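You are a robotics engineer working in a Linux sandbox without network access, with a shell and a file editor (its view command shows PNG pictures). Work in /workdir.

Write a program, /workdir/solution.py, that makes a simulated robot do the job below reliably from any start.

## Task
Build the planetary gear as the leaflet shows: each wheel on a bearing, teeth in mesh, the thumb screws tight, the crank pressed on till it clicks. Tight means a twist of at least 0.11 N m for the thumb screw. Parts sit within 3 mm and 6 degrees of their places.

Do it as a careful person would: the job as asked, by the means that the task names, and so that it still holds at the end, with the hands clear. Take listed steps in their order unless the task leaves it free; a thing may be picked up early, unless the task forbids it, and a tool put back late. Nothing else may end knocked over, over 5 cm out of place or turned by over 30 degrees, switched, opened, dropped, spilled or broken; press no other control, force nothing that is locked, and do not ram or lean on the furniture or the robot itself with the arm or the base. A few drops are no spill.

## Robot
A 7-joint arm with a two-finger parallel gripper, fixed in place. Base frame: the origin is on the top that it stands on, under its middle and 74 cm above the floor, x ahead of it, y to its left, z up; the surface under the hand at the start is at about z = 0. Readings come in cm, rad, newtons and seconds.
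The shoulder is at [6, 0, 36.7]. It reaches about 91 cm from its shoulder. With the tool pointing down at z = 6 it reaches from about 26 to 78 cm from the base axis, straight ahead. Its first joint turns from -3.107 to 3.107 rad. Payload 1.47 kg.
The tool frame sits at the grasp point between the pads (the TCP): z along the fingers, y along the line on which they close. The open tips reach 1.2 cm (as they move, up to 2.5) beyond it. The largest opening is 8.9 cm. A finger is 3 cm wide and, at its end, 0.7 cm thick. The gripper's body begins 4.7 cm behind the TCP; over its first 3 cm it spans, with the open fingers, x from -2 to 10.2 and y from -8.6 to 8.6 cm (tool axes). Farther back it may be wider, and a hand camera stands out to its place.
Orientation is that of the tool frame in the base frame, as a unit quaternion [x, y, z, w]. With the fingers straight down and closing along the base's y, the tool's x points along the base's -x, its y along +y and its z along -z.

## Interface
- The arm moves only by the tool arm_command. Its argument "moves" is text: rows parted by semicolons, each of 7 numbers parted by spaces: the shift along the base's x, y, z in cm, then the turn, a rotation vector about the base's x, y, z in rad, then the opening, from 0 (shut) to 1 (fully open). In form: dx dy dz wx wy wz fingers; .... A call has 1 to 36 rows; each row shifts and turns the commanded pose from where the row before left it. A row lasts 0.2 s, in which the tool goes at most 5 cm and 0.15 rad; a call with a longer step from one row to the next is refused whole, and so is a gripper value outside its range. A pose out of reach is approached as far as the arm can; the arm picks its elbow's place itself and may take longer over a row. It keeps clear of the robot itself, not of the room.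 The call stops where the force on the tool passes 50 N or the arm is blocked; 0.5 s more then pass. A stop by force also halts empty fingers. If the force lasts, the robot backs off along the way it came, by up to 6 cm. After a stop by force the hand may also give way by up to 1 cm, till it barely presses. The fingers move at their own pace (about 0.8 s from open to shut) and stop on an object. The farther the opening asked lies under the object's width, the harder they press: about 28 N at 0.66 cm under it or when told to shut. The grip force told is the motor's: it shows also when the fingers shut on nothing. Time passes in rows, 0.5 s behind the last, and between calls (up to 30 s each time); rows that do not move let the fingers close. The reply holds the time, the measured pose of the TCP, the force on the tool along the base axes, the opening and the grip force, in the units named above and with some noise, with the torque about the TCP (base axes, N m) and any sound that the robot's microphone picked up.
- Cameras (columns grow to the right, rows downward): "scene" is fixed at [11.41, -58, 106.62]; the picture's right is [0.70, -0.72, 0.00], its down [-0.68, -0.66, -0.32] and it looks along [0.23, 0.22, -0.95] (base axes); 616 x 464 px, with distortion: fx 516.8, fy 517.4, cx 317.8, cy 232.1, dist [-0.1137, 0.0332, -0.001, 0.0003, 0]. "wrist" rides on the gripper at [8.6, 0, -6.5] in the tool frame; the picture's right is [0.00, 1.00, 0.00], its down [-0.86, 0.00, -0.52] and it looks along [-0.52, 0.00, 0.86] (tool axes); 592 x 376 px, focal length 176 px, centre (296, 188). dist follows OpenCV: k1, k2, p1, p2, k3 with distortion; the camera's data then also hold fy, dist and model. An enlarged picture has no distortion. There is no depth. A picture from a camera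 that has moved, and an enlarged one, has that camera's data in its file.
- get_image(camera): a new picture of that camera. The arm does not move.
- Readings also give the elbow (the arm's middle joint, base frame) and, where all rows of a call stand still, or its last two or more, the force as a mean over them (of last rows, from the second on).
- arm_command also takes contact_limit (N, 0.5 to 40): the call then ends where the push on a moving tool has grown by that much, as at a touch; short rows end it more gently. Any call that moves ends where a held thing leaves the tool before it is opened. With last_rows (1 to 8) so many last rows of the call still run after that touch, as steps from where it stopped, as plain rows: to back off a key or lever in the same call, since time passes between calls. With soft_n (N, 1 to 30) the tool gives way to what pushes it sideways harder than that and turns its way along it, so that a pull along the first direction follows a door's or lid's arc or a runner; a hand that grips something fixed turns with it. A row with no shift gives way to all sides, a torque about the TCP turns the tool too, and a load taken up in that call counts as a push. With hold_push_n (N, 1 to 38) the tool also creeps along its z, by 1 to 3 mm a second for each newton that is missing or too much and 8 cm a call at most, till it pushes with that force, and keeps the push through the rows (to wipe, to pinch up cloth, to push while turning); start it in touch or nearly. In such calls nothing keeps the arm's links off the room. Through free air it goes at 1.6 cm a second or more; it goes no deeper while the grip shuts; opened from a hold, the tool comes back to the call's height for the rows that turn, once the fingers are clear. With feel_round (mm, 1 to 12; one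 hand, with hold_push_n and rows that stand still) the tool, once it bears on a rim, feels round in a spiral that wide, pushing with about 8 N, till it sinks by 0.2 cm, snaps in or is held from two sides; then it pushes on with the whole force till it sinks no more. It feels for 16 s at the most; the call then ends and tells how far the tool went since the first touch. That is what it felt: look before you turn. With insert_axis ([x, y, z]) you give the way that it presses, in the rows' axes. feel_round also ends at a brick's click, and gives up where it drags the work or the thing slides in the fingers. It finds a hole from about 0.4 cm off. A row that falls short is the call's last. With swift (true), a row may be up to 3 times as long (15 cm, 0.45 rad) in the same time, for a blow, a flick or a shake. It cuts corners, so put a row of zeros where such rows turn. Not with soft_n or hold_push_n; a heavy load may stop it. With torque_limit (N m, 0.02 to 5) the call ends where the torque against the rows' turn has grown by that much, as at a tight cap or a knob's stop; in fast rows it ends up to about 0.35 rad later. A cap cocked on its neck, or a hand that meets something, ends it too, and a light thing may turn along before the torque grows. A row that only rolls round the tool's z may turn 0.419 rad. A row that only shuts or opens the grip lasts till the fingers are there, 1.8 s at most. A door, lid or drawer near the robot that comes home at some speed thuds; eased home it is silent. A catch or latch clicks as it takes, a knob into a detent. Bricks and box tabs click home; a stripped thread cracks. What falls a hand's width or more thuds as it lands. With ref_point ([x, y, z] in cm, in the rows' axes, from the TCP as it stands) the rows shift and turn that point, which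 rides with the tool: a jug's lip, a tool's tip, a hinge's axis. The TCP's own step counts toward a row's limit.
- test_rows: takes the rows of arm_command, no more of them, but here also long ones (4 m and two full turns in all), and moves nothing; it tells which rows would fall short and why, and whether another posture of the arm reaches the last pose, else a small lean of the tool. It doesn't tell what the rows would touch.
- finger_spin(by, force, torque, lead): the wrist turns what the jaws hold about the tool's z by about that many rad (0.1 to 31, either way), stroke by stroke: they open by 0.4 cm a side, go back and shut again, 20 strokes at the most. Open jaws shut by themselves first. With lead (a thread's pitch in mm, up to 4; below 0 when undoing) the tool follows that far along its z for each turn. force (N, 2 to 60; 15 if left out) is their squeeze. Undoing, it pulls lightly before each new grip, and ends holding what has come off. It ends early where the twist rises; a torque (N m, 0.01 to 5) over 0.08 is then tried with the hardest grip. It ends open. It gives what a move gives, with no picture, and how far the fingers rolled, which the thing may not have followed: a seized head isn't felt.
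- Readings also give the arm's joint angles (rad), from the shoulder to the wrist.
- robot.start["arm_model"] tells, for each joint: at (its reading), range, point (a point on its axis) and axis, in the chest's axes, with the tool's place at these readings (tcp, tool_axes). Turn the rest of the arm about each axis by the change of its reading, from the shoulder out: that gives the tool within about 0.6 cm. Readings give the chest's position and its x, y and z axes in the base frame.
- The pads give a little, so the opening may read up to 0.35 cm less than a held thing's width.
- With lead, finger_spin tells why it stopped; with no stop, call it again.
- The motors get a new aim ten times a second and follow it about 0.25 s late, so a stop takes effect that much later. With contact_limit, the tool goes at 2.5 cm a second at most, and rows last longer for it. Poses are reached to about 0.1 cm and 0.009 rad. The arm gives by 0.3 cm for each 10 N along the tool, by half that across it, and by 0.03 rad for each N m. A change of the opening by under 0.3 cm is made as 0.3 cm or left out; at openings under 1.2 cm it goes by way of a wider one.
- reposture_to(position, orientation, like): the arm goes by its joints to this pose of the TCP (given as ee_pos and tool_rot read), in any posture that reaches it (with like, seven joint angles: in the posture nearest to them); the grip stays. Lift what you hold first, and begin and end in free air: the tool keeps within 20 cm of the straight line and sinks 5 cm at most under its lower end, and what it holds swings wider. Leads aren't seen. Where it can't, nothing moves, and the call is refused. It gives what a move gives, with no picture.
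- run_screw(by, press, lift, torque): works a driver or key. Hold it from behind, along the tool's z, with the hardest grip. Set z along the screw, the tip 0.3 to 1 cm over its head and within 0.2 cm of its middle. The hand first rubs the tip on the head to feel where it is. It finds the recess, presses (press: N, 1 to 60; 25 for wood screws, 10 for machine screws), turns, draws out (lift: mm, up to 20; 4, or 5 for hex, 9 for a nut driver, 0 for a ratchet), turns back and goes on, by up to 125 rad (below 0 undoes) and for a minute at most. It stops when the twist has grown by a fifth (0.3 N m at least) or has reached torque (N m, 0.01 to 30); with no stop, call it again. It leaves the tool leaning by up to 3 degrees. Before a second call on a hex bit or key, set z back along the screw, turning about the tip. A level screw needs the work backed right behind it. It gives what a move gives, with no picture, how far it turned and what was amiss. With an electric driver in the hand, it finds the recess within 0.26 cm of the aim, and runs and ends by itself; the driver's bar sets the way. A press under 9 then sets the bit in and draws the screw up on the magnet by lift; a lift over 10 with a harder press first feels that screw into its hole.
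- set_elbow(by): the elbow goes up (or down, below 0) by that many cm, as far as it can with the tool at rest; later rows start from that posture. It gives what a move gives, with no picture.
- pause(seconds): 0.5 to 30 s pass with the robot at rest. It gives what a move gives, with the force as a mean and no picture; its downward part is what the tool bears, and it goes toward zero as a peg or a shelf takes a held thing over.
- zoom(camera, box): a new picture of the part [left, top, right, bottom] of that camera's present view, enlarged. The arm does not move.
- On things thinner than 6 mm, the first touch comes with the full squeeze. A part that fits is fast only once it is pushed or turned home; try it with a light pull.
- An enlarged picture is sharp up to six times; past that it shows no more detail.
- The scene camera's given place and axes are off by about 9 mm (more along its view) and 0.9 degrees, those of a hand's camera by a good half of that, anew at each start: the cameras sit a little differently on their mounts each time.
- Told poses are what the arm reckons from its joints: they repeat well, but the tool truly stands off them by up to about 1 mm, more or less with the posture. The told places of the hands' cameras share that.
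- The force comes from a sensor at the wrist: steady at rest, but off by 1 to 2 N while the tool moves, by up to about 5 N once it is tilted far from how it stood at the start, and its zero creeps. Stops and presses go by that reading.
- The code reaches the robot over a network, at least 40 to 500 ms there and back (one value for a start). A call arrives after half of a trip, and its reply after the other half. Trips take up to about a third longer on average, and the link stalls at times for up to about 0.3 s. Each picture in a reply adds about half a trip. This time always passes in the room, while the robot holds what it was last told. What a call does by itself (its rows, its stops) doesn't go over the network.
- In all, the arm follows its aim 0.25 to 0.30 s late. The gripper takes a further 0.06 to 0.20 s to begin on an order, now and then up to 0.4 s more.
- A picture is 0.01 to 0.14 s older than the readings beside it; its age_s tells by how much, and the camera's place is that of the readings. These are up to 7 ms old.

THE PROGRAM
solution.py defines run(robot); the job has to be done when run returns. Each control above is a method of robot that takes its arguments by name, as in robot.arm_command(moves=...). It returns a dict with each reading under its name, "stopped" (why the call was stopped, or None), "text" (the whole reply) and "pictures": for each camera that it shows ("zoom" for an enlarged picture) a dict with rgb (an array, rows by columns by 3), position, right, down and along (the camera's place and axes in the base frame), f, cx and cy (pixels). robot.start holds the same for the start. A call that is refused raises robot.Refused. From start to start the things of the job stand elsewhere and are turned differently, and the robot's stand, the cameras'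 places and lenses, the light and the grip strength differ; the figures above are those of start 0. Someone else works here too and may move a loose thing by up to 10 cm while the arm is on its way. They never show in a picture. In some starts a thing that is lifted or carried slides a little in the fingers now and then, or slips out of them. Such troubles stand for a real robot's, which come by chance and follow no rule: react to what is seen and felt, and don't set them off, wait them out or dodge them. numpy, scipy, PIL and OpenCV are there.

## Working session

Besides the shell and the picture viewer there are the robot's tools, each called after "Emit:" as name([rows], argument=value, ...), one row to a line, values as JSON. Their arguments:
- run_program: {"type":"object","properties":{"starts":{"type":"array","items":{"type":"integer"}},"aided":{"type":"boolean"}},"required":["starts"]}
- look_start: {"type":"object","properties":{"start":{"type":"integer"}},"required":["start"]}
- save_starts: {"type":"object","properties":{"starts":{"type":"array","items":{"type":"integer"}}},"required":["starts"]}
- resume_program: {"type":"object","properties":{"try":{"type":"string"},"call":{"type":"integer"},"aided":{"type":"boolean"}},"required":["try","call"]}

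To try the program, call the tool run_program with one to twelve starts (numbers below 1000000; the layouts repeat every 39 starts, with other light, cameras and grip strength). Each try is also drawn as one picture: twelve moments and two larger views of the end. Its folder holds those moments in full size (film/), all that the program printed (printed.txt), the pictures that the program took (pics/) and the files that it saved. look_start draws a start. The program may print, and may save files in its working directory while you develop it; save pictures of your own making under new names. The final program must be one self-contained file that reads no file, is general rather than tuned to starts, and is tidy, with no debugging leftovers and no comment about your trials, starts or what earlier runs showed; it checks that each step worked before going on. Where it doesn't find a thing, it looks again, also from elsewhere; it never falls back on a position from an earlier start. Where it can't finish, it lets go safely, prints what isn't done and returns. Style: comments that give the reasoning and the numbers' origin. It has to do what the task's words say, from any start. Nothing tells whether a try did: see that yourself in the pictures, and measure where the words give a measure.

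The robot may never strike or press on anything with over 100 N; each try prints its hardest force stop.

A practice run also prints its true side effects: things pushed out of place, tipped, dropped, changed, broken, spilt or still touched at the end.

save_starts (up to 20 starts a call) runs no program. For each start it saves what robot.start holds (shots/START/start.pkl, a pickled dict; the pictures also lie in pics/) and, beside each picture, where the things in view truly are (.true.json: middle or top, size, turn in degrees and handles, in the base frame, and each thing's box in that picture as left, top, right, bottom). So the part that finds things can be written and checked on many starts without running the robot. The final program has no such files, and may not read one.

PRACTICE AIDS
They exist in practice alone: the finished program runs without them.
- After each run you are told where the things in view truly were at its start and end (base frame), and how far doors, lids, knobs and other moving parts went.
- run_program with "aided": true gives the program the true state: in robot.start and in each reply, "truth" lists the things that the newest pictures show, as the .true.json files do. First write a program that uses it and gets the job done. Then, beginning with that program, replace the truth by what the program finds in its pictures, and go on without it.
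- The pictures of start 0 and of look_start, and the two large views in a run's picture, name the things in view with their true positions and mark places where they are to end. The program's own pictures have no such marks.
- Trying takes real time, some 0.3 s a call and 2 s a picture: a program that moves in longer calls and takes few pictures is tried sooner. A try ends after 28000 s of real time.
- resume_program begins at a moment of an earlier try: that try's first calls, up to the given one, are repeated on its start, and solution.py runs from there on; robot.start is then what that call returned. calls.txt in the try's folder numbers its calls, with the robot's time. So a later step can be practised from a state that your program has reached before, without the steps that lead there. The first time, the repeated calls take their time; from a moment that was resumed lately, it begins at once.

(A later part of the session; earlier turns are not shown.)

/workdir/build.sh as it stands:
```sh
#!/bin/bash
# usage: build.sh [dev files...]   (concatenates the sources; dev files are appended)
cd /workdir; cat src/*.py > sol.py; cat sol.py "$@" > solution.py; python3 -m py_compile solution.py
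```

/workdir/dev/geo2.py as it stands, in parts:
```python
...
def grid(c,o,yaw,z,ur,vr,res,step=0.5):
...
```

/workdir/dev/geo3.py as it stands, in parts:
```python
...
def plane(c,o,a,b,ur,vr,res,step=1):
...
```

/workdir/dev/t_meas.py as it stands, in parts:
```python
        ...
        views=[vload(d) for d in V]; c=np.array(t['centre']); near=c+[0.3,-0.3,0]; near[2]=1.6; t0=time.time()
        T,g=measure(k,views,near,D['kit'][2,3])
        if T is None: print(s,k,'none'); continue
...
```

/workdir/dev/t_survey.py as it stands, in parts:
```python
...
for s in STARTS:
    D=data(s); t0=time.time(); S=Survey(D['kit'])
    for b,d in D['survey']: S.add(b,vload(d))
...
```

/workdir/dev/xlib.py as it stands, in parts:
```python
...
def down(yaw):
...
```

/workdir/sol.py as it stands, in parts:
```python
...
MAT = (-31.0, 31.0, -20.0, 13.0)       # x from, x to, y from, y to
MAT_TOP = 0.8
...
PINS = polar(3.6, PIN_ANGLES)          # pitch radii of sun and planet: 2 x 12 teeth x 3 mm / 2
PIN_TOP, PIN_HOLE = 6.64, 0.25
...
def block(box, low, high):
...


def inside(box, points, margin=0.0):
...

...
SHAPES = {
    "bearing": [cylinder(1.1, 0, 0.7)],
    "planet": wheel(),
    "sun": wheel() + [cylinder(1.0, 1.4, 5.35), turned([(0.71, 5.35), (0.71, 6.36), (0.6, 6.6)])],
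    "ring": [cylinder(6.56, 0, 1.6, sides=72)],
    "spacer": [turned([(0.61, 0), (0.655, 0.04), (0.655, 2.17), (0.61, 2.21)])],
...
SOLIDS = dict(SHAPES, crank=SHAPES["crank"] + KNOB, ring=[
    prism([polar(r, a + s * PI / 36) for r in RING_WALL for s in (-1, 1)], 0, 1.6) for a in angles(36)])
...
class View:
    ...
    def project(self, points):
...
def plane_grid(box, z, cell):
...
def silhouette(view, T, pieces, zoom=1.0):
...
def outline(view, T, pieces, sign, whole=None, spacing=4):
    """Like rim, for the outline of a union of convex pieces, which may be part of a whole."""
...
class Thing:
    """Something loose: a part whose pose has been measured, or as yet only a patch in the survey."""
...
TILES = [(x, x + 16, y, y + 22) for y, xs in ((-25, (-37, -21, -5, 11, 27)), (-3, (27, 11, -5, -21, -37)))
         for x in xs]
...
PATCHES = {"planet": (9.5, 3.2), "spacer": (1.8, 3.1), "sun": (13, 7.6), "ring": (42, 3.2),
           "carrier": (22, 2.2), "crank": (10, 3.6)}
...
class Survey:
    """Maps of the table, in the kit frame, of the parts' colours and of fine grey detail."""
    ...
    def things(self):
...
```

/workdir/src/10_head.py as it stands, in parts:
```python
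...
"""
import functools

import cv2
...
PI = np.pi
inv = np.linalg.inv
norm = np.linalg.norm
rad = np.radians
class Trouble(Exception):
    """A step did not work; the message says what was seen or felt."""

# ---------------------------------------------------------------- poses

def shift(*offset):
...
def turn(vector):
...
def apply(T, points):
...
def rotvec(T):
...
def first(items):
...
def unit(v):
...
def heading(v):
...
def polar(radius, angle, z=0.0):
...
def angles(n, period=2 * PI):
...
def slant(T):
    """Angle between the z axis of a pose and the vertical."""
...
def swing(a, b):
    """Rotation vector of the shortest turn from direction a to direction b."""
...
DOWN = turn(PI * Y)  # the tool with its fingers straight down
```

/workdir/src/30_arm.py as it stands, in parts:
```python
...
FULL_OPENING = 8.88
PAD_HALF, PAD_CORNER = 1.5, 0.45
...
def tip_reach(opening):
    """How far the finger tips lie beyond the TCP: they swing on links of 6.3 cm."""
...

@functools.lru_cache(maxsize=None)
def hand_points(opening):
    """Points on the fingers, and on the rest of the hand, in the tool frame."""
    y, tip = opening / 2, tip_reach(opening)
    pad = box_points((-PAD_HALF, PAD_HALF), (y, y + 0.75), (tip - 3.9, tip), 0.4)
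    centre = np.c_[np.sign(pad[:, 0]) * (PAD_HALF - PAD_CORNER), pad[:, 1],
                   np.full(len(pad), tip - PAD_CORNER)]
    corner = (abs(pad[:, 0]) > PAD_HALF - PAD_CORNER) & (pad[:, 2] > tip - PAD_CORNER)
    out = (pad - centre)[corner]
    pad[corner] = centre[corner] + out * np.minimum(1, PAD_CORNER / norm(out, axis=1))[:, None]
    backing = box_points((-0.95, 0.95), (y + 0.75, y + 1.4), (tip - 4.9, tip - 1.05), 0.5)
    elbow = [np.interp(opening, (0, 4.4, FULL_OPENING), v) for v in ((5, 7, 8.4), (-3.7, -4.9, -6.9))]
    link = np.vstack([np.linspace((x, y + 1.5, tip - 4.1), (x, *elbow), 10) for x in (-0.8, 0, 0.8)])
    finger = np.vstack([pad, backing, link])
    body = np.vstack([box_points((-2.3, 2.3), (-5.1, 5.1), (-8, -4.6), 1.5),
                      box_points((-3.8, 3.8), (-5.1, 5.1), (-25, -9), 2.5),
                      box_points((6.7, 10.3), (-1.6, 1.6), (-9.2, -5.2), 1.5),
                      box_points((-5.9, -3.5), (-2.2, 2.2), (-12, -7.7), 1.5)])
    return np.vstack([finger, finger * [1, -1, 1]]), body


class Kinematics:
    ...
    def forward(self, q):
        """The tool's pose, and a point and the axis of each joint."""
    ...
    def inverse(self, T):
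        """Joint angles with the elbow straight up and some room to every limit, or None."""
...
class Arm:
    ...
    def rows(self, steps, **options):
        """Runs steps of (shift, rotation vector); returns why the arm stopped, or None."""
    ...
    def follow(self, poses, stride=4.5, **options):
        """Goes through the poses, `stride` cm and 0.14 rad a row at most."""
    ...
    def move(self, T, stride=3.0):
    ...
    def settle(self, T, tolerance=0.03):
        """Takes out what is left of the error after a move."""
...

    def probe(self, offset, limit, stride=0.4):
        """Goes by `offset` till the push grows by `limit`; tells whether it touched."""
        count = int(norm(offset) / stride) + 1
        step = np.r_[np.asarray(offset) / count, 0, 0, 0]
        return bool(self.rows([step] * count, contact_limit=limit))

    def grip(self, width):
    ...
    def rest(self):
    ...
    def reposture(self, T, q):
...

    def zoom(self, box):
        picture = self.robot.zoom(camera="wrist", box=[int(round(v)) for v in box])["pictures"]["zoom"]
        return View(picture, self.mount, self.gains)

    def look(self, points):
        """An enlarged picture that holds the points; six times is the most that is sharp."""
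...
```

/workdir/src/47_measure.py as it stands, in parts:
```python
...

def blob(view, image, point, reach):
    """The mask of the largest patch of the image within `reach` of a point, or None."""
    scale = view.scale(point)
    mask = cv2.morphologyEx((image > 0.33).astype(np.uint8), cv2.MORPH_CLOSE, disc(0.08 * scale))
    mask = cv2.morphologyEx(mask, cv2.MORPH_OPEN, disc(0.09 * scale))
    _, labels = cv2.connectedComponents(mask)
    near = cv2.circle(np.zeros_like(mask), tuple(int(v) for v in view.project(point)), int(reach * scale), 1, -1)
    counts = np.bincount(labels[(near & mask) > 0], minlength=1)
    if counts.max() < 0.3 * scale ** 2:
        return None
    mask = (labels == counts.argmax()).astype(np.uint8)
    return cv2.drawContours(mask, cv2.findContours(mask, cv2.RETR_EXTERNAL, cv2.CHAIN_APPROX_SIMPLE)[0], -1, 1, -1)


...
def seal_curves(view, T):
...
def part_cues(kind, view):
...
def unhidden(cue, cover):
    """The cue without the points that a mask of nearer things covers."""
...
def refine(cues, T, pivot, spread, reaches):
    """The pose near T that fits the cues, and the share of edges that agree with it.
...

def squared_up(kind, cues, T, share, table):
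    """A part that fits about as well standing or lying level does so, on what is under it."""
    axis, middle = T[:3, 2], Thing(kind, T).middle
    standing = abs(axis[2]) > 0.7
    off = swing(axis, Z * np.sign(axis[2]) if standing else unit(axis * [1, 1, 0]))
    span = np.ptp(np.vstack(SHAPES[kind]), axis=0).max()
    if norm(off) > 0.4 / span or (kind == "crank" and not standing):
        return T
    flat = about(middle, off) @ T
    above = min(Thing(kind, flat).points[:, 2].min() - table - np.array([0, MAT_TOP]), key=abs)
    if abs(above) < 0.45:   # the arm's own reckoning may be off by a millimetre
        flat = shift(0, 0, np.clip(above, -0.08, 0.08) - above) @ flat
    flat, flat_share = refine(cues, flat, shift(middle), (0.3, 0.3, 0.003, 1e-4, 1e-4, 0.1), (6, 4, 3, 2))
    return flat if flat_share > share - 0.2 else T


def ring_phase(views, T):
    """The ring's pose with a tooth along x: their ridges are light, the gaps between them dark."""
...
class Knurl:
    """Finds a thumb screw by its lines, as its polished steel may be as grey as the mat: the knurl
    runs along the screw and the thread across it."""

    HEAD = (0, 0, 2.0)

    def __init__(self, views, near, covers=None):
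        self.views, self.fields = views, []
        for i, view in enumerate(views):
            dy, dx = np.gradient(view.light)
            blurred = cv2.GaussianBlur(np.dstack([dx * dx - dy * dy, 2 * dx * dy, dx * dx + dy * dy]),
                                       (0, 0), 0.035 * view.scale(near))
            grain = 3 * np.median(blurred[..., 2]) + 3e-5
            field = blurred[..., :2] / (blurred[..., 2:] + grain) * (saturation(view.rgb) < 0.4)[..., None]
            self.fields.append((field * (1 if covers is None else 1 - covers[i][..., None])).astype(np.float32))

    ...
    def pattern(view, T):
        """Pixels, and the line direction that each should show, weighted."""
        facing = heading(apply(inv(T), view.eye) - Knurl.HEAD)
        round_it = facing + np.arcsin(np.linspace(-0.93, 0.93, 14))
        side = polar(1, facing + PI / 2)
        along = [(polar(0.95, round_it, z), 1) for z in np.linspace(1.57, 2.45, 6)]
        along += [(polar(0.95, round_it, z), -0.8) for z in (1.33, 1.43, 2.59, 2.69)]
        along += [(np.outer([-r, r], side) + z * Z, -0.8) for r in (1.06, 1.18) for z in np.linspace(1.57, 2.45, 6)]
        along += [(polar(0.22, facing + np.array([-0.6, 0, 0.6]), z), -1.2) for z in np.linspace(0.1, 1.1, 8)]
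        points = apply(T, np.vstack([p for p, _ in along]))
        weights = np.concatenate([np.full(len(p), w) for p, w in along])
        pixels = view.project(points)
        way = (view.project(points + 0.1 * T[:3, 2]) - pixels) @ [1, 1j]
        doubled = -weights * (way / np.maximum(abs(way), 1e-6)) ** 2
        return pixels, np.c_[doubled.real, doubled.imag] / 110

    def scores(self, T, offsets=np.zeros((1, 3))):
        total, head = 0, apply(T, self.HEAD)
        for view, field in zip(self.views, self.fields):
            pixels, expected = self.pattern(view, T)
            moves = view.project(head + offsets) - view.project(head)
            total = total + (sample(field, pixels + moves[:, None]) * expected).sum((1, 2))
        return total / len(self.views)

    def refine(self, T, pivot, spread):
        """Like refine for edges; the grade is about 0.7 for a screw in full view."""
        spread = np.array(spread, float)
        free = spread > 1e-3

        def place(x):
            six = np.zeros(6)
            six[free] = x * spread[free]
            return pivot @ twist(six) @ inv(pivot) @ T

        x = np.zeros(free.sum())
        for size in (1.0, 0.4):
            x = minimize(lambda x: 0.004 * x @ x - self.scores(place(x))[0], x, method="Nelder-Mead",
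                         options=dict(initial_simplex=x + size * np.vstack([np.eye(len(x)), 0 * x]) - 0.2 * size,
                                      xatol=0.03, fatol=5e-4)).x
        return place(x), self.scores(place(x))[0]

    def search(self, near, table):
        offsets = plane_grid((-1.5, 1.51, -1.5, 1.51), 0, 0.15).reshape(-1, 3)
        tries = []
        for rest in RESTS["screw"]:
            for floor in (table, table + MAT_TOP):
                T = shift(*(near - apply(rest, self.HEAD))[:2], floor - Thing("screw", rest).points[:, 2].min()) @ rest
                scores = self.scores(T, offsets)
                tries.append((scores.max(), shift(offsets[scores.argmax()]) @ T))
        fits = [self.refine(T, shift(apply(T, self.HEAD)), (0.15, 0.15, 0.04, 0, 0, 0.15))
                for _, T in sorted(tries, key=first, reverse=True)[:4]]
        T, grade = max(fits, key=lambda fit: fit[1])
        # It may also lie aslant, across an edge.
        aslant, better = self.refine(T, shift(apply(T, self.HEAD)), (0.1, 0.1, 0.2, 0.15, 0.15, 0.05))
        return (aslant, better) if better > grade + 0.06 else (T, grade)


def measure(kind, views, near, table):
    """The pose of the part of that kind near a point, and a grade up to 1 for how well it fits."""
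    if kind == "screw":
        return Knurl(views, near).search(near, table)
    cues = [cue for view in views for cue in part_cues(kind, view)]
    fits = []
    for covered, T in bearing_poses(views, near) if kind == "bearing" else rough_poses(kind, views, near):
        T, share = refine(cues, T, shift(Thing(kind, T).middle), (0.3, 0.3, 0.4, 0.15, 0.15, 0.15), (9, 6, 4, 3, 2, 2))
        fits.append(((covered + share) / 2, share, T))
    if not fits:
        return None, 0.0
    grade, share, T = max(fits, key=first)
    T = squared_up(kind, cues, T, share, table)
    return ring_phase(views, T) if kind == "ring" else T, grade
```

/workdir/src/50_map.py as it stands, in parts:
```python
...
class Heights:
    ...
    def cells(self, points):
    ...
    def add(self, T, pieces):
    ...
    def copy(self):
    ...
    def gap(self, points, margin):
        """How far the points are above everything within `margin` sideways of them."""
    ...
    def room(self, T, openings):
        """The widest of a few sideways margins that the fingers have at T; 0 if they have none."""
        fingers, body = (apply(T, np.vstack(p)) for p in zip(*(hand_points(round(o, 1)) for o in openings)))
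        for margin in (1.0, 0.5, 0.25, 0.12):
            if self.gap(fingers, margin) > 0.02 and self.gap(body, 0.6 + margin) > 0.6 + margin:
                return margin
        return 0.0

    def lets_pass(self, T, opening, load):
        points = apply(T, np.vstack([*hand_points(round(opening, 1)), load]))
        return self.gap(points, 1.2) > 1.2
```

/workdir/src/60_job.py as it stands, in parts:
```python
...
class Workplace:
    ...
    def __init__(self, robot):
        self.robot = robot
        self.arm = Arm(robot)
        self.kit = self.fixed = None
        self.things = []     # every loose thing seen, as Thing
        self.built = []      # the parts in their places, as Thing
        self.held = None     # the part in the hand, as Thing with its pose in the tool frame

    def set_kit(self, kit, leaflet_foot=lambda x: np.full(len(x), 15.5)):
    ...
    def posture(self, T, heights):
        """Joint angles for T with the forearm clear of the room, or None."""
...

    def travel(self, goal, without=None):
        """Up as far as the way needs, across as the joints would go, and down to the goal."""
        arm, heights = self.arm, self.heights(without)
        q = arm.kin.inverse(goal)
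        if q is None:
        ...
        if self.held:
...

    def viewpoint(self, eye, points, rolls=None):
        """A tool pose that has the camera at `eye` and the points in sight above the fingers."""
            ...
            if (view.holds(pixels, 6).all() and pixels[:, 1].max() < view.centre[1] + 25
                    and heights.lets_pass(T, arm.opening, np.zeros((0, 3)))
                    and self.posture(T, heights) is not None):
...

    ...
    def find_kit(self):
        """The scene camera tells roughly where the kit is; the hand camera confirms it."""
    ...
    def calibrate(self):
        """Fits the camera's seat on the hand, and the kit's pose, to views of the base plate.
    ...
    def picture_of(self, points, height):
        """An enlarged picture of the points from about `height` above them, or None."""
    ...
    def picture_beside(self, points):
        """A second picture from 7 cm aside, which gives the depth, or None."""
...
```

View /workdir/v/a.png

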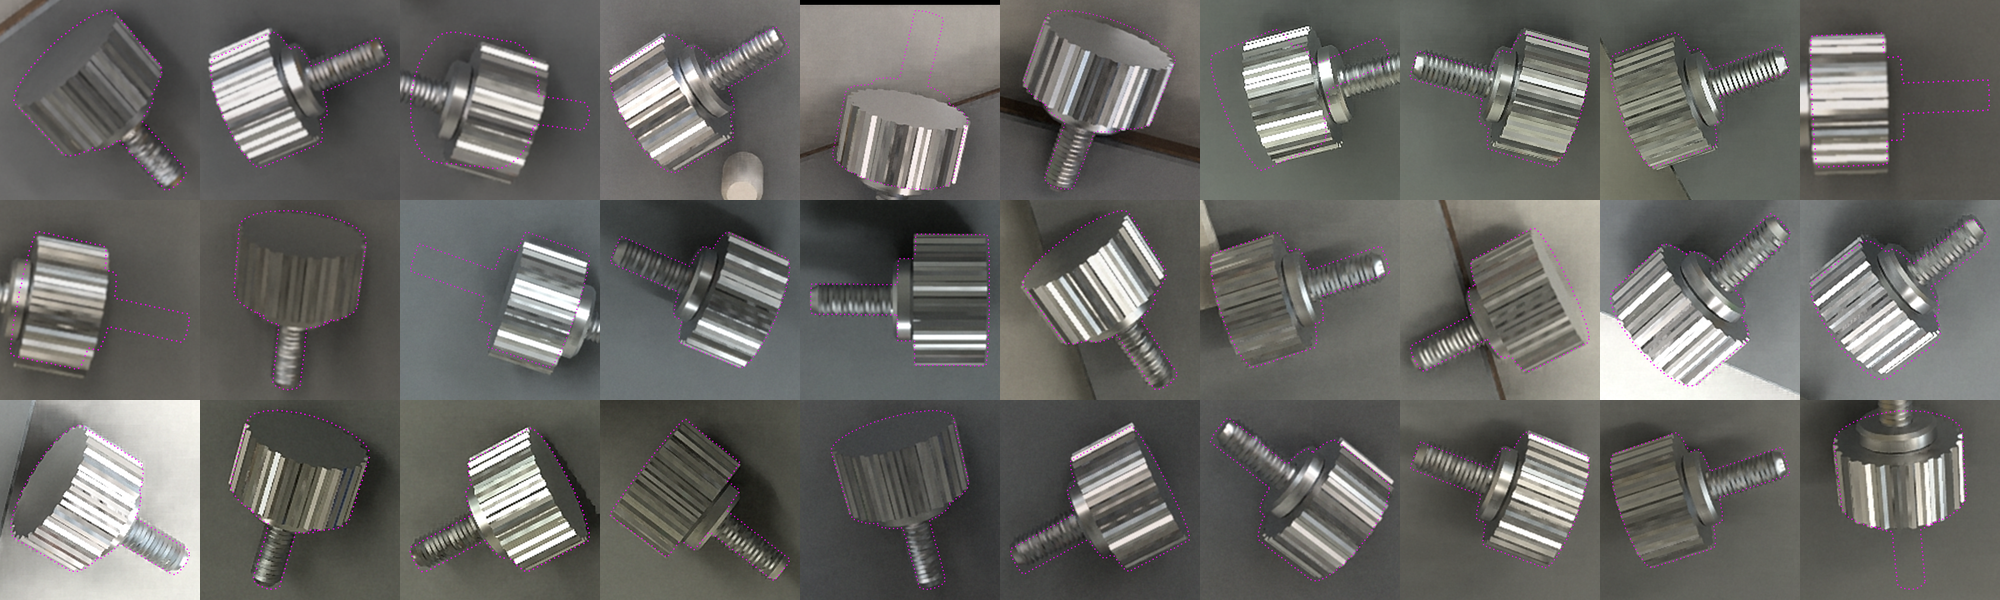

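```bash
cd /workdir && python3 - <<'E'
s=open('src/47_measure.py').read()
s=s.replace('''the knurl
    runs along the screw and the thread across it."""''','''the knurl
    runs along the screw, and the thread makes the shank look busy."""''')
s=s.replace("field = blurred[..., :2] / (blurred[..., 2:] + grain)","field = blurred / (blurred[..., 2:] + grain * np.array([1, 1, 6]))")
a=s.index('        """Pixels, and the line direction'); b=s.index("    def scores")
s=s[:a]+'''        """Pixels, with weights for the direction of the lines there and for their presence."""
        facing = heading(apply(inv(T), view.eye) - Knurl.HEAD)
        round_it = facing + np.arcsin(np.linspace(-0.93, 0.93, 14))
        side, head, shank = polar(1, facing + PI / 2), np.linspace(1.57, 2.45, 6), np.linspace(0.1, 1.1, 8)
        groups = [(polar(0.95, round_it, z), 1, 0) for z in head]
        groups += [(polar(0.95, round_it, z), -0.8, 0) for z in (1.33, 1.43, 2.59, 2.69)]
        groups += [(np.outer([-r, r], side) + z * Z, -0.8, 0) for r in (1.08, 1.2) for z in head]
        groups += [(np.outer([-0.15, 0, 0.15], side) + z * Z, 0, 1.5) for z in shank]
        groups += [(np.outer([-0.42, 0.42], side) + z * Z, 0, -1.2) for z in shank[:5]]
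        groups += [(np.outer([-0.15, 0, 0.15], side) - 0.2 * Z, 0, -1.2)]
        points = apply(T, np.vstack([group[0] for group in groups]))
        lined, busy = np.vstack([np.tile(group[1:], (len(group[0]), 1)) for group in groups]).T
        pixels = view.project(points)
        way = (view.project(points + 0.1 * T[:3, 2]) - pixels) @ [1, 1j]
        doubled = -lined * (way / np.maximum(abs(way), 1e-6)) ** 2
        return pixels, np.c_[doubled.real, doubled.imag, busy] / 120

'''+s[b:]
s=s.replace("def search(self, near, table):","def search(self, near, floors):").replace("for floor in (table, table + MAT_TOP):","for floor in floors:")
s=s.replace("search(near, table)","search(near, floors)").replace("def measure(kind, views, near, table):","def measure(kind, views, near, floors):").replace("share, table)","share, floors)")
s=s.replace(".min() - table - np.array([0, MAT_TOP]), key=abs)",".min() - floors, key=abs)")
s=s.replace('''and a grade up to 1 for how well it fits."""''','''and a grade up to 1 for how well it fits.

    floors are the heights of what it may be lying on."""''')
s=s.replace("def blob(",'''def floors_near(kit, point):
    at = apply(inv(kit), point)
    return kit[2, 3] + np.array([z for z, there in ((0, not inside(MAT, at, -1.5)), (MAT_TOP, inside(MAT, at, 1.5))) if there])


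def blob(''')
open('src/47_measure.py','w').write(s)
s=open('dev/t_meas.py').read().replace("D['kit'][2,3])","floors_near(D['kit'],near))"); open('dev/t_meas.py','w').write(s)
E
./build.sh; time python3 dev/t_meas.py screw 200 10
```

```text
0sc g0.89 t90/90 d0.12,0.06 | 0sc g0.94 t90/90 d0.12,0.02 | 0sc g0.90 t90/90 d0.10,0.07 | 2sc g0.89 t90/90 d0.08,0.01 | 2sc g0.87 t90/90 d0.07,0.05 | 2sc g0.92 t90/93 d0.04,-0.04 | 3sc g0.89 t90/90 d0.16,-0.01 | 3sc g0.89 t90/90 d0.04,-0.00 | 3sc g0.91 t90/90 d0.05,-0.01 | 4sc g0.91 t90/90 d0.19,-0.10 | 4sc g0.90 t90/90 d0.19,-0.79 | 4sc g0.81 t90/90 d0.18,-0.07 | 6sc g0.89 t90/90 d0.13,-0.03 | 6sc g0.90 t90/90 d0.11,-0.05 | 6sc g0.88 t90/90 d0.10,-0.04 | 8sc g0.89 t90/90 d0.15,-0.06 | 8sc g0.80 t90/90 d0.12,-0.04 | 8sc g0.90 t90/93 d0.08,-0.10 | 10sc g0.99 t90/90 d0.10,-0.09 | 10sc g0.90 t90/90 d0.07,-0.11 | 10sc g0.91 t90/90 d0.15,-0.07 | 12sc g0.87 t90/90 d0.14,-0.02 | 12sc g0.94 t90/90 d0.12,-0.01 | 12sc g0.84 t90/90 d0.12,-0.02 | 16sc g0.78 t90/90 d0.09,-0.09 | 16sc g0.85 t90/90 d0.17,-0.08 | 16sc g0.86 t90/90 d0.11,-0.03 | 17sc g0.91 t90/90 d0.13,-0.06 | 17sc g0.85 t90/90 d0.16,-0.04 | 17sc g0.88 t90/90 d0.17,-0.05 | 
real	0m51.152s
user	0m50.536s
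sys	0m0.311s
```

View /workdir/v/a.png

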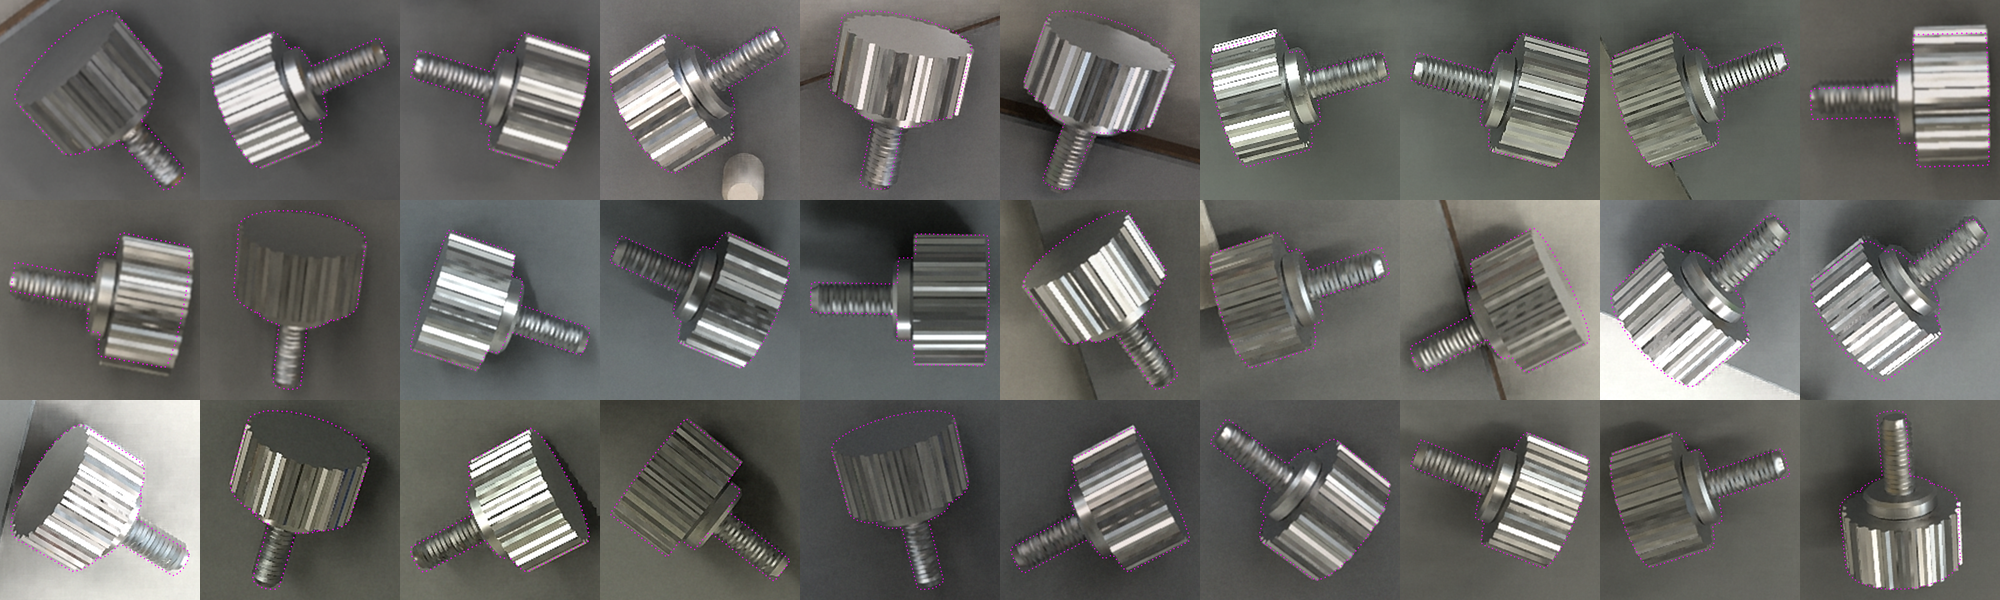

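```bash
cd /workdir && python3 - <<'E'
s=open('src/47_measure.py').read()
a=s.index("def floors_near"); b=s.index("def blob(")
s=s[:a]+'''def floors_near(kit, point, margin):
    """The heights of what a thing within `margin` of the point may lie on: the table, the mat."""
    at = apply(inv(kit), point)
    return kit[2, 3] + np.array([0] * (not inside(MAT, at, -margin)) + [MAT_TOP] * bool(inside(MAT, at, margin)))


'''+s[b:]
s=s.replace("def search(self, near, floors):","def search(self, near, kit):").replace("for floor in floors:","for floor in floors_near(kit, near, 2.0):")
s=s.replace("""                tries.append((scores.max(), shift(offsets[scores.argmax()]) @ T))
""","""                T = shift(offsets[scores.argmax()]) @ T
                if floor in floors_near(kit, apply(T, self.HEAD), 0.3):
                    tries.append((scores.max(), T))
""").replace("        T, grade = max(fits, key=lambda fit: fit[1])","        T, grade = max(fits, key=lambda fit: fit[1], default=(shift(near), 0.0))")
s=s.replace("search(near, floors)","search(near, kit)").replace("def measure(kind, views, near, floors):","def measure(kind, views, near, kit):").replace("squared_up(kind, cues, T, share, floors)\n    return","squared_up(kind, cues, T, share, floors_near(kit, near, 2.0))\n    return")
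s=s.replace('''how well it fits.

    floors are the heights of what it may be lying on."""''','''how well it fits."""''').replace("the grade is about 0.7","the grade is about 0.85")
open('src/47_measure.py','w').write(s)
s=open('dev/t_meas.py').read().replace("floors_near(D['kit'],near))","D['kit'])"); open('dev/t_meas.py','w').write(s)

s=open('src/30_arm.py').read()
s=s.replace('''@functools.lru_cache(maxsize=None)
def hand_points(opening):
    """Points on the fingers, and on the rest of the hand, in the tool frame."""''','''@functools.lru_cache(maxsize=None)
def finger_pieces(opening):
    """Points on the pad, its backing and its link, for both fingers, in the tool frame."""''')
s=s.replace('''    finger = np.vstack([pad, backing, link])
''','''    return [piece * [1, side, 1] for side in (1, -1) for piece in (pad, backing, link)]


@functools.lru_cache(maxsize=None)
def hand_points(opening):
    """Points on the fingers, and on the rest of the hand, in the tool frame."""
''').replace("return np.vstack([finger, finger * [1, -1, 1]]), body","return np.vstack(finger_pieces(opening)), body")
s=s.replace('''    def probe(self, offset, limit, stride=0.4):
        """Goes by `offset` till the push grows by `limit`; tells whether it touched."""
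        count = int(norm(offset) / stride) + 1
        step = np.r_[np.asarray(offset) / count, 0, 0, 0]
        return bool(self.rows([step] * count, contact_limit=limit))
''','''    def probe(self, T, limit, stride=0.4):
        """Goes to T slowly, till the push grows by `limit`; tells whether it touched."""
        return bool(self.follow([T], stride, contact_limit=limit))
''')
s=s.replace('''    def zoom(self, box):''','''    def fingers_in(self, view):
        return silhouette(view, self.pose, finger_pieces(round(self.opening, 1)))

    def zoom(self, box):''')
open('src/30_arm.py','w').write(s)

s=open('src/50_map.py').read()
s=s.replace('''self.gap(fingers, margin) > 0.02''','''self.gap(fingers, margin) > -0.02''')
s=s.replace('''    def lets_pass(self, T, opening, load):
        points = apply(T, np.vstack([*hand_points(round(opening, 1)), load]))
        return self.gap(points, 1.2) > 1.2
''','''    def lets_pass(self, T, points):
        return self.gap(apply(T, points), 1.2) > 1.2

    def free_spots(self, radius):
        """Places on the mat with nothing but bare mat within the radius, and how much more."""
        bare = cv2.distanceTransform((abs(self.grid - MAT_TOP) < 0.01).astype(np.uint8), cv2.DIST_L2, 5) * self.CELL
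        spots = apply(self.kit, plane_grid(MAT, MAT_TOP, 2.0).reshape(-1, 3))
        x, y = np.round(self.cells(spots)).astype(int).T
        return spots[bare[y, x] > radius], bare[y, x][bare[y, x] > radius] - radius
''')
open('src/50_map.py','w').write(s)

s=open('src/60_job.py').read()
a=s.index("    def travel("); b=s.index("    def viewpoint(")
s=s[:a]+'''    def bulk(self):
        """Points on the hand and on what it holds, in the tool frame."""
        load = [self.held.points[::5]] if self.held else []
        return np.vstack([*hand_points(round(self.arm.opening, 1)), *load])

    def travel(self, goal):
        """Up as far as the way needs, across as the joints would go, and down to the goal."""
        arm, heights, bulk = self.arm, self.heights(), self.bulk()
        q = arm.kin.inverse(goal)
        if q is None:
            raise Trouble("a pose is out of reach")
        # Any loose thing may have been moved into the way, so the hand crosses above them all.
        loose = max([thing.points[:, 2].max() for thing in self.things], default=PATCHES["sun"][1]) + 0.7
        start, q0 = arm.pose, arm.joints
        shares = np.linspace(0, 1, 2 + int(max(norm(goal[:3, 3] - start[:3, 3]) / 4, abs(q - q0).max() / 0.13)))
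        way = [arm.kin.forward(q0 + s * (q - q0))[0] for s in shares]
        off = start[:3, 3] - way[0][:3, 3], goal[:3, 3] - way[-1][:3, 3]
        for s, T in zip(shares, way):   # the joint model is 0.6 cm off: bend the way to its ends
            T[:3, 3] += (1 - s) * off[0] + s * off[1]
            T[2, 3] = (1 - s) * start[2, 3] + s * goal[2, 3]
        way[0], way[-1] = start, goal
        for floor in np.arange(min(start[2, 3], goal[2, 3]), 45, 1.0):
            raised = [shift(0, 0, max(0, floor - T[2, 3])) @ T for T in way]
            if all(apply(T, bulk)[:, 2].min() > loose and heights.lets_pass(T, bulk) for T in raised):
                break
        else:
            raise Trouble("no free way for the hand")
        stopped = arm.follow(raised if raised[0][2, 3] > start[2, 3] else raised[1:])
        if stopped:
            raise Trouble(f"the way was cut short: {stopped}")
        # Told poses repeat only in like postures, so a drifted elbow or wrist is set right.
        q = arm.kin.inverse(raised[-1])
        astray = norm(arm.position - raised[-1][:3, 3]) > 0.5 or norm(rotvec(goal @ inv(arm.pose))) > 0.04
        if astray or (q is not None and abs(arm.joints - q).max() > 0.6):
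            high = shift(0, 0, 6) @ raised[-1]
            q = arm.kin.inverse(high)
            if q is not None:
                arm.move(shift(0, 0, 6) @ arm.pose)
                arm.reposture(high, q)
            arm.move(raised[-1])
        if norm(arm.position - goal[:3, 3]) > 0.25 and arm.probe(goal, 8):
            arm.move(raised[-1])
            raise Trouble("the hand met something on its way down")

'''+s[b:]
s=s.replace("heights.lets_pass(T, arm.opening, np.zeros((0, 3)))","heights.lets_pass(T, self.bulk())")
s+='''
    def survey(self, tiles):
        """Looks over the tiles, and takes what is new in them for patches yet to be measured."""
        self.arm.grip(FULL_OPENING)
        for tile in tiles:
            view = self.picture_of(apply(self.kit, block(tile, 0, 2)), 27)
            if view:
                self.maps.add(tile, view)
        seen = lambda thing: any(inside(tile, apply(inv(self.kit), thing.middle)) for tile in tiles)
        patches = [patch for patch in self.maps.things() if seen(patch)]
        self.things = [thing for thing in self.things if not seen(thing)] + patches

    def examine(self, thing):
        """Measures a thing in two close views. Tells whether it is the part it was taken for."""
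        size = np.ptp(np.vstack(SOLIDS[thing.kind]), axis=0)
        radius = max(*size[:2], 0.6 * size[2], 2.4) / 2 + (2.2 if thing.kind == "crank" else 1.2)
        near = thing.middle if thing.measured else np.r_[thing.middle[:2], 1.6]
        around = near + np.vstack([polar(radius, angles(8)), [0.7 * size[2] * Z]])
        if self.arm.opening < FULL_OPENING - 1:
            self.arm.grip(FULL_OPENING)
        views = [self.picture_of(around, max(15, 11 + 1.5 * radius))]
        views += [views[0] and self.picture_beside(around)]
        pose, grade = measure(thing.kind, views, near, self.kit) if all(views) else (None, 0)
        note("examine", thing.kind, grade, pose)
        thing.measured = grade > 0.62
        if not thing.measured:
            thing.merit = 0
            return False
        thing.pose, thing.solid = pose, SOLIDS[thing.kind]
        # Patches within its outline were of this part.
        hull = cv2.convexHull(thing.points[:, :2].astype(np.float32))
        self.things = [other for other in self.things if other is thing or (other.measured and other.kind != thing.kind)
                       or cv2.pointPolygonTest(hull, tuple(other.middle[:2]), True) < (-0.5 if thing.kind != "ring" else 99)]
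        return True


'''
s=s.replace("        self.kit = self.fixed = None\n","        self.kit = self.fixed = self.maps = None\n")
open('src/60_job.py','w').write(s)
s=open('src/10_head.py').read()
s=s.replace("import functools\n","import collections\nimport functools\n").replace("# ---------------------------------------------------------------- poses","def note(*items):\n    pass\n\n\n# ---------------------------------------------------------------- poses")
open('src/10_head.py','w').write(s)
E
cat > src/55_grasps.py <<'E'
# ---------------------------------------------------------------- grasps

# pose: of the tool, in the part's frame; up: the way in, likewise; plumb: along the part's axis.
Grasp = collections.namedtuple("Grasp", "pose width up cost plumb")

# For a standing part: where the finger tips go, the heading of the closing axis, the width and
# a cost. Wheels are taken between two teeth, so that each pad bears on two and squares them;
# the ring by its wall, with the inner pad on the teeth 15 degrees to either side.
STANDING = {
    "bearing": [((0, 0, 0.1), a, 2.2, 0) for a in angles(24)],
    "planet": [((0, 0, z), a + PI / 12, 4.06, 2 * z - 0.3) for a in angles(12) for z in (0.15, 0.55)],
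    "sun": [((0, 0, 3.0), a, 2.0, 0) for a in angles(24)],
    "ring": [(polar(5.74, a, 0.45), a + flip, 1.62, 0) for a in angles(18) + PI / 36 for flip in (0, PI)],
    "spacer": [((0, 0, z), a, 1.3, 2 * z - 1.9) for a in angles(24) for z in (0.95, 1.35)],
    "carrier": [(polar(r, a, 0.1), a + side, 2.0, 2 * (r - 3.3)) for a in angles(3)
                for side in (PI / 2, -PI / 2) for r in (3.3, 3.9)],
    "screw": [((0, 0, 1.55), a, 1.9, 0) for a in angles(24)],
    "crank": [((0, 0, 0.12), side, 2.55, 0) for side in (PI / 2, -PI / 2)],
}
# For a lying part: points on the axis of its round stretch, and its width there.
ON_ITS_SIDE = {
    "bearing": ([(0, 0, 0.35)], 2.2),
    "planet": ([(0, 0, 0.7), (0, 0, 1.4)], 4.06),
    "sun": ([(0, 0, 3.4), (0, 0, 4.4)], 2.0),
    "spacer": ([(0, 0, z) for z in (1.1, 1.5, 0.7, 1.85, 0.35)], 1.3),
    "screw": ([(0, 0, z) for z in (2.0, 2.35, 1.65)], 1.9),
    "crank": ([(4.95, 0, z) for z in (3.0, 3.5)], 1.52),
}


def pinch(low, up, closing, width, lean, slide=0.0):
    """The tool leaning about its closing axis, with the lowest of its pads at `low`."""
    along = apply(turn(lean * closing), -up)
    R = np.eye(4)
    R[:3, :3] = np.stack([np.cross(closing, along), closing, along], 1)
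    corner = PAD_HALF - PAD_CORNER
    x = -np.sign(R[:3, 0] @ up) * corner * min(1, abs(lean) / 0.35) + slide
    rise = PAD_CORNER + (corner - abs(x)) * abs(np.sin(lean))
    return shift(low + rise * up) @ R @ shift(-x, 0, PAD_CORNER - tip_reach(width))


def grasps_of(thing):
    """The ways to take a part as it lies, the plainest first."""
    kind, up, found = thing.kind, thing.pose[2, :3], []
    if abs(up[2]) > 0.7:
        up = Z * np.sign(up[2])
        top = np.vstack(SHAPES[kind])[:, 2].max()
        for low, angle, width, cost in STANDING[kind]:
            low = np.array(low) if up[2] > 0 else np.r_[low[:2], top - 0.12]
            for lean, slide in [(0, 0), (0, 0.8), (0, -0.8)] + [(s * a, 0) for a in (0.2, 0.35, 0.55, 0.8) for s in (1, -1)]:
                found.append(Grasp(pinch(low, up, polar(1, angle), width, lean, slide), width, up,
                                   cost + 3 * abs(lean) + abs(slide), lean == 0 and up[2] > 0))
    elif kind in ON_ITS_SIDE:
        up = unit(up * [1, 1, 0])
        points, width = ON_ITS_SIDE[kind]
        for (order, point), side, lean, spare in itertools.product(
                enumerate(points), (1, -1), rad([0, 15, -15, 30, -30, 45, -45, 52, -52, 60, -60]), (0.14, 0.35)):
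            low = np.array(point) - min(width / 2 - spare, 1.0) * up
            found.append(Grasp(pinch(low, up, side * np.cross(Z, up), width, lean), width, up,
                               0.2 * order + abs(lean) + 4 * spare, False))
    return sorted(found, key=lambda grasp: grasp.cost)


def resting(kind, up, spot, yaw):
    """The pose of a part that lies on a spot with its own direction `up` upwards."""
    R = turn(yaw * Z) @ (DOWN if up[2] < -0.99 else turn(swing(up, Z)))
    points = Thing(kind, R).points
    middle = (points.min(0) + points.max(0)) / 2
    return shift(spot - np.r_[middle[:2], points[:, 2].min()]) @ R


E
sed -i 's/^import functools$/import functools\nimport itertools/' src/10_head.py
cat > src/70_handle.py <<'E'
# ---------------------------------------------------------------- taking and setting down

ROOM_COST = {1.0: 0, 0.5: 0.3, 0.25: 1.2, 0.12: 3.0}
RELEASE = 0.6     # the fingers open by this much to let go
Pick = collections.namedtuple("Pick", "grasp opening")


class Handler(Workplace):
    """Plans grasps, picks parts up, checks how they sit in the hand and sets them down."""

    def strain(self, T, openings, heights):
        """A cost for having the tool at T: little room, the last joint or the elbow near an end."""
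        room = heights.room(T, openings)
        q = self.posture(T, heights) if room else None
        if q is None or self.arm.kin.inverse(shift(0, 0, 7) @ T) is None:
            return np.inf
        return ROOM_COST[room] + 0.1 * abs(q[6]) + max(0, abs(q[6]) - 2.3) + 2 * max(0, 0.8 - q[3]) + 0.2 * abs(q[4])

    def best_goal(self, in_hand, width, goals, heights, enough=0.0):
        """The cheapest of the goals for a part held so, with its cost."""
        best = (np.inf, None)
        for goal in goals:
            T = goal @ inv(in_hand)
            if T[2, 2] < -0.45:   # the fingers lean by 63 degrees at most
                best = min(best, (self.strain(T, (width + RELEASE,), heights), goal), key=first)
            if best[0] < enough:
                break
        return best

    def plan(self, thing, grasps, goals_for, heights):
        """The cheapest Pick with which the part can also be brought to a goal, or None."""
        own = heights.copy()
        own.grid[:] = -1
        own.add(thing.pose, thing.solid)
        best, least = None, np.inf
        for grasp in grasps:
            if grasp.cost + 0.15 >= least:
                break
            T, up = thing.pose @ grasp.pose, thing.pose[:3, :3] @ grasp.up
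            for play, cost in ((1.2, grasp.cost), (0.6, grasp.cost + 0.4)):
                opening = grasp.width + play
                if cost >= least or not heights.room(shift(2 * up) @ T, (opening,)):
                    continue
                if up[2] > 0.98 and own.gap(apply(T, np.vstack(hand_points(round(opening, 1)))), 0.05) < 0:
                    continue
                cost += self.strain(T, (opening, grasp.width), heights)
                if cost < least:
                    cost += self.best_goal(inv(grasp.pose), grasp.width, goals_for(grasp), heights, 0.8)[0] // 0.8
                if cost < least:
                    best, least = Pick(grasp, opening), cost
        return best

    def fit_in_view(self, thing, pivot, spread, reaches):
        """A part's pose from a picture taken where the hand is, and a grade for the fit."""
        points = thing.points
        view = self.arm.look(np.vstack([points.min(0) - 0.3, points.max(0) + 0.3, points]))
        cover = self.arm.fingers_in(view)
        if thing.kind == "screw":
            pose, grade = Knurl([view], thing.middle, [cover]).refine(thing.pose, pivot, spread)
        else:
            cues = [unhidden(cue, cover) for cue in part_cues(thing.kind, view)]
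            pose, grade = refine(cues, thing.pose, pivot, spread, reaches)
        if thing.kind == "ring":
            pose = ring_phase([view], pose)
        note("fit", thing.kind, grade, pose, thing.pose, pivot, view)
        return pose, grade

    def pick(self, thing, pick):
        arm, grasp = self.arm, pick.grasp
        up = thing.pose[:3, :3] @ grasp.up
        tips = apply(grasp.pose, hand_points(round(grasp.width, 1))[0]) @ grasp.up
        depth = (np.vstack(SHAPES[thing.kind]) @ grasp.up).max() - tips.min()
        arm.grip(pick.opening)
        self.travel(shift((depth + 2.5) * up) @ thing.pose @ grasp.pose)
        pose, grade = self.fit_in_view(thing, shift(thing.middle), (0.15, 0.15, 1e-4, 1e-4, 1e-4, 0.04), (12, 8, 5, 3, 2))
        if grade < 0.45 or norm(Thing(thing.kind, pose).middle - thing.middle) > 0.4:
            thing.measured = False
            raise Trouble(f"the {thing.kind} is no longer where it was")
        thing.pose = pose
        T = pose @ grasp.pose
        arm.move(shift((depth + 0.4) * up) @ T)
        if arm.probe(T, 5) and (arm.position - T[:3, 3]) @ up > 0.25:
            arm.move(shift(3 * up) @ arm.pose)
            thing.measured = False
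            raise Trouble(f"the fingers met something above the {thing.kind}")
        arm.settle(T, 0.06)
        arm.grip(0)
        in_hand = inv(arm.pose) @ pose
        in_hand[1, 3] = inv(grasp.pose)[1, 3]   # the pads have centred it
        note("picked", thing.kind, arm.opening, in_hand, inv(grasp.pose))
        if not -0.4 < arm.opening - grasp.width < 0.25:
            arm.grip(pick.opening)
            arm.move(shift((depth + 1) * up) @ arm.pose)
            thing.measured = False
            raise Trouble(f"the fingers closed to {arm.opening:.1f} cm on the {thing.kind}")
        self.things.remove(thing)
        self.held, self.width = Thing(thing.kind, in_hand), grasp.width
        arm.move(shift(1.5 * up) @ arm.pose, 0.75)

    def check_hold(self):
        """Measures where the part sits between the pads: it can slide and swing in their plane."""
        arm = self.arm
        thing = Thing(self.held.kind, arm.pose @ self.held.pose)
        pivot = arm.pose @ shift(0, 0, tip_reach(self.width) - 0.5)
        pose, grade = self.fit_in_view(thing, pivot, (0.1, 0.03, 0.1, 0.005, 0.03, 0.03), (12, 8, 5, 3, 2))
        return inv(arm.pose) @ pose, grade

    def let_go(self, up=3.0):
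        arm = self.arm
        thing = Thing(self.held.kind, arm.pose @ self.held.pose)
        arm.grip(self.width + RELEASE)
        self.held = None
        arm.move(shift(0, 0, up) @ arm.pose, 1.5)
        return thing


E
cat > dev/hooks.py <<'E'

# ---- development only
import pickle, time, sys, os
from PIL import Image
np.set_printoptions(suppress=True,precision=3,linewidth=200)
class Spy:
    def __init__(s,robot): s._r=robot; s.start=robot.start; s.Refused=robot.Refused; s.n=0; s.truth=robot.start.get('truth'); s.log=open('log.txt','w')
    def __getattr__(s,k):
        f=getattr(s._r,k)
        def g(**a):
            s.n+=1; r=f(**a)
            if r.get('truth'): s.truth=r['truth']
            if 'ee_pos' in r:
                m=a.get('moves',''); tail=r['text'].split(']]')[-1].strip().replace('\n',' | ')
                s.log.write(f"{s.n} {k[:7]} {m.count(';')+1} {dict((i,j) for i,j in a.items() if i not in('moves','like','position','orientation')) or ''} t{r['t']} {r['ee_pos']} F{r['contact_force']} T{r['wrist_torque']} o{r['opening']} g{r['gripper_force']} q{np.round(r['joint angles'],1).tolist()} {tail} {r.get('sound','')}\n".replace(', ',' '))
            else: s.log.write(f"{s.n} {k}\n")
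            s.log.flush(); return r
        return g
SPY=None; W=None; NF=[0]
def six(T): return np.r_[T[:3,3],rotvec(T)]
def say(*a):
    SPY.log.write('# '+' '.join(str(np.round(x,3)) if isinstance(x,(float,np.ndarray)) else str(x) for x in a)+'\n'); SPY.log.flush()
def note(what,*a):
    if what=='examine': say(what,a[0],float(a[1]),*(() if a[2] is None else ((inv(W.kit)@a[2])[:3,3],'tilt',np.degrees(slant(a[2])))))
    elif what=='fit':
        kind,g,pose,old,pivot,view=a; NF[0]+=1; say('fit',NF[0],kind,float(g),six(inv(pivot)@pose@inv(old)@pivot))
        dump(f'fit{NF[0]}',dict(kind=kind,pose=pose,old=old,pivot=pivot,view=vdump(view),tool=W.arm.pose,opening=W.arm.opening,kit=W.kit))
        im=cv2.resize(view.picture['rgb'],None,fx=2,fy=2,interpolation=cv2.INTER_CUBIC)
        p=(seal_curves(view,pose) if kind=='bearing' else outline(view,pose,SHAPES[kind],0,spacing=8))[0]
        for u in view.project(apply(pose,p))*2-.5: cv2.circle(im,(int(round(u[0])),int(round(u[1]))),1,(255,0,255),-1)
        Image.fromarray(im).save(f'fit{NF[0]}.jpg',quality=90)
    elif what=='picked': say(what,a[0],a[1],six(a[2]@inv(a[3])))
    else: say(what,*a)
def dump(name,obj): pickle.dump(obj,open(name+'.pkl','wb'))
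def vdump(v): return dict(picture=v.picture,mount=np.r_[(inv(v.told)@v.camera)[:3,3],rotvec(inv(v.told)@v.camera)],gains=v.gains)
def tdump(t): return None if t is None else dict(t.__dict__)
def tload(d):
    if d is None: return None
    t=object.__new__(Thing); t.__dict__.update(d); return t
def save(w,name):
    a=w.arm; say('CHECKPOINT',name,'call',SPY.n)
    dump('cp_'+name,dict(n=SPY.n,start=dict(SPY.start),arm=dict(reply=a.reply,asked=a.asked,bias=a.bias,mount=a.mount,gains=a.gains),kit=w.kit,things=[tdump(t) for t in w.things],built=[tdump(t) for t in w.built],held=tdump(w.held),
       maps={k:v.astype(np.float16) for k,v in w.maps.maps.items()} if name=='s' else None,rest={k:v for k,v in w.__dict__.items() if isinstance(v,(int,float,str))}))
def begin(robot,cls,path=None):
    global SPY,W
    SPY=Spy(robot)
    if path is None:
        W=cls(SPY); return W
    d=pickle.load(open(path,'rb')); SPY.start=d['start']; SPY.n=d['n']; W=w=cls(SPY); w.arm.__dict__.update(d['arm']); w.set_kit(d['kit'])
    w.things=[tload(t) for t in d['things']]; w.built=[tload(t) for t in d['built']]; w.held=tload(d['held']); w.__dict__.update(d['rest']); w.maps=Survey(w.kit)
    w.arm.rest(); return w
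def shot(w,name,centre,r):
    v=w.arm.look(np.array(centre)+np.vstack([polar(r,angles(8)),[r*Z*.5,-r*Z*.5]])); Image.fromarray(v.picture['rgb']).save(name+'.png'); dump(name,vdump(v)); return v
E
cat > dev/e5.py <<'E'
def get(w,kind,goals):
    for thing in sorted([t for t in w.things if t.kind==kind],key=lambda t:-t.merit):
        if w.examine(thing): break
    H=w.heights(thing); t0=time.time()
    p=w.plan(thing,[g for g in grasps_of(thing) if g.plumb],lambda g:goals,H); say('plan',time.time()-t0,p and p.grasp.cost,p and p.opening)
    w.pick(thing,p)
def put(w,goals,entry,limit=5,press=0):
    arm=w.arm; c,goal=w.best_goal(w.held.pose,w.width,goals,w.heights()); say('goal',c)
    w.travel(shift(0,0,entry+1.0)@goal@inv(w.held.pose))
    h,g=w.check_hold()
    T=goal@inv(w.held.pose); arm.move(shift(0,0,entry+.15)@T); arm.settle(shift(0,0,entry+.15)@T)
    def rel(): return six(inv(goal)@arm.pose@w.held.pose)
    say('entry',rel())
    arm.probe(shift(0,0,-.4)@T,limit); say('probe',rel(),arm.force)
    if press: arm.probe(shift(0,0,-.9)@T,press); say('press',rel(),arm.force)
    t=w.let_go(5); w.built.append(t); return t
def run(robot):
    w=begin(robot,Handler); w.find_kit(); w.calibrate(); w.maps=Survey(w.kit); w.survey(TILES); w.arm.rest(); save(w,'s')
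    for i,pin in enumerate([np.zeros(3),*PINS]):
        goals=[w.kit@shift(pin+3.1*Z)@turn(a*Z) for a in angles(24)]
        get(w,'bearing',goals); put(w,goals,PIN_TOP-3.1); shot(w,f'b{i}',apply(w.kit,pin+4*Z),3)
    w.arm.rest(); save(w,'b')
    for i,pin in enumerate(PINS):
        goals=[w.kit@shift(pin+3.1*Z)@turn(a*Z) for a in angles(12)]
        get(w,'planet',goals); put(w,goals,PIN_TOP-3.1,press=15 if i else 0); shot(w,f'p{i}',apply(w.kit,pin+4*Z),4)
    w.arm.rest(); save(w,'p')
E
./build.sh dev/hooks.py dev/e5.py
```

```text
(no output)
```

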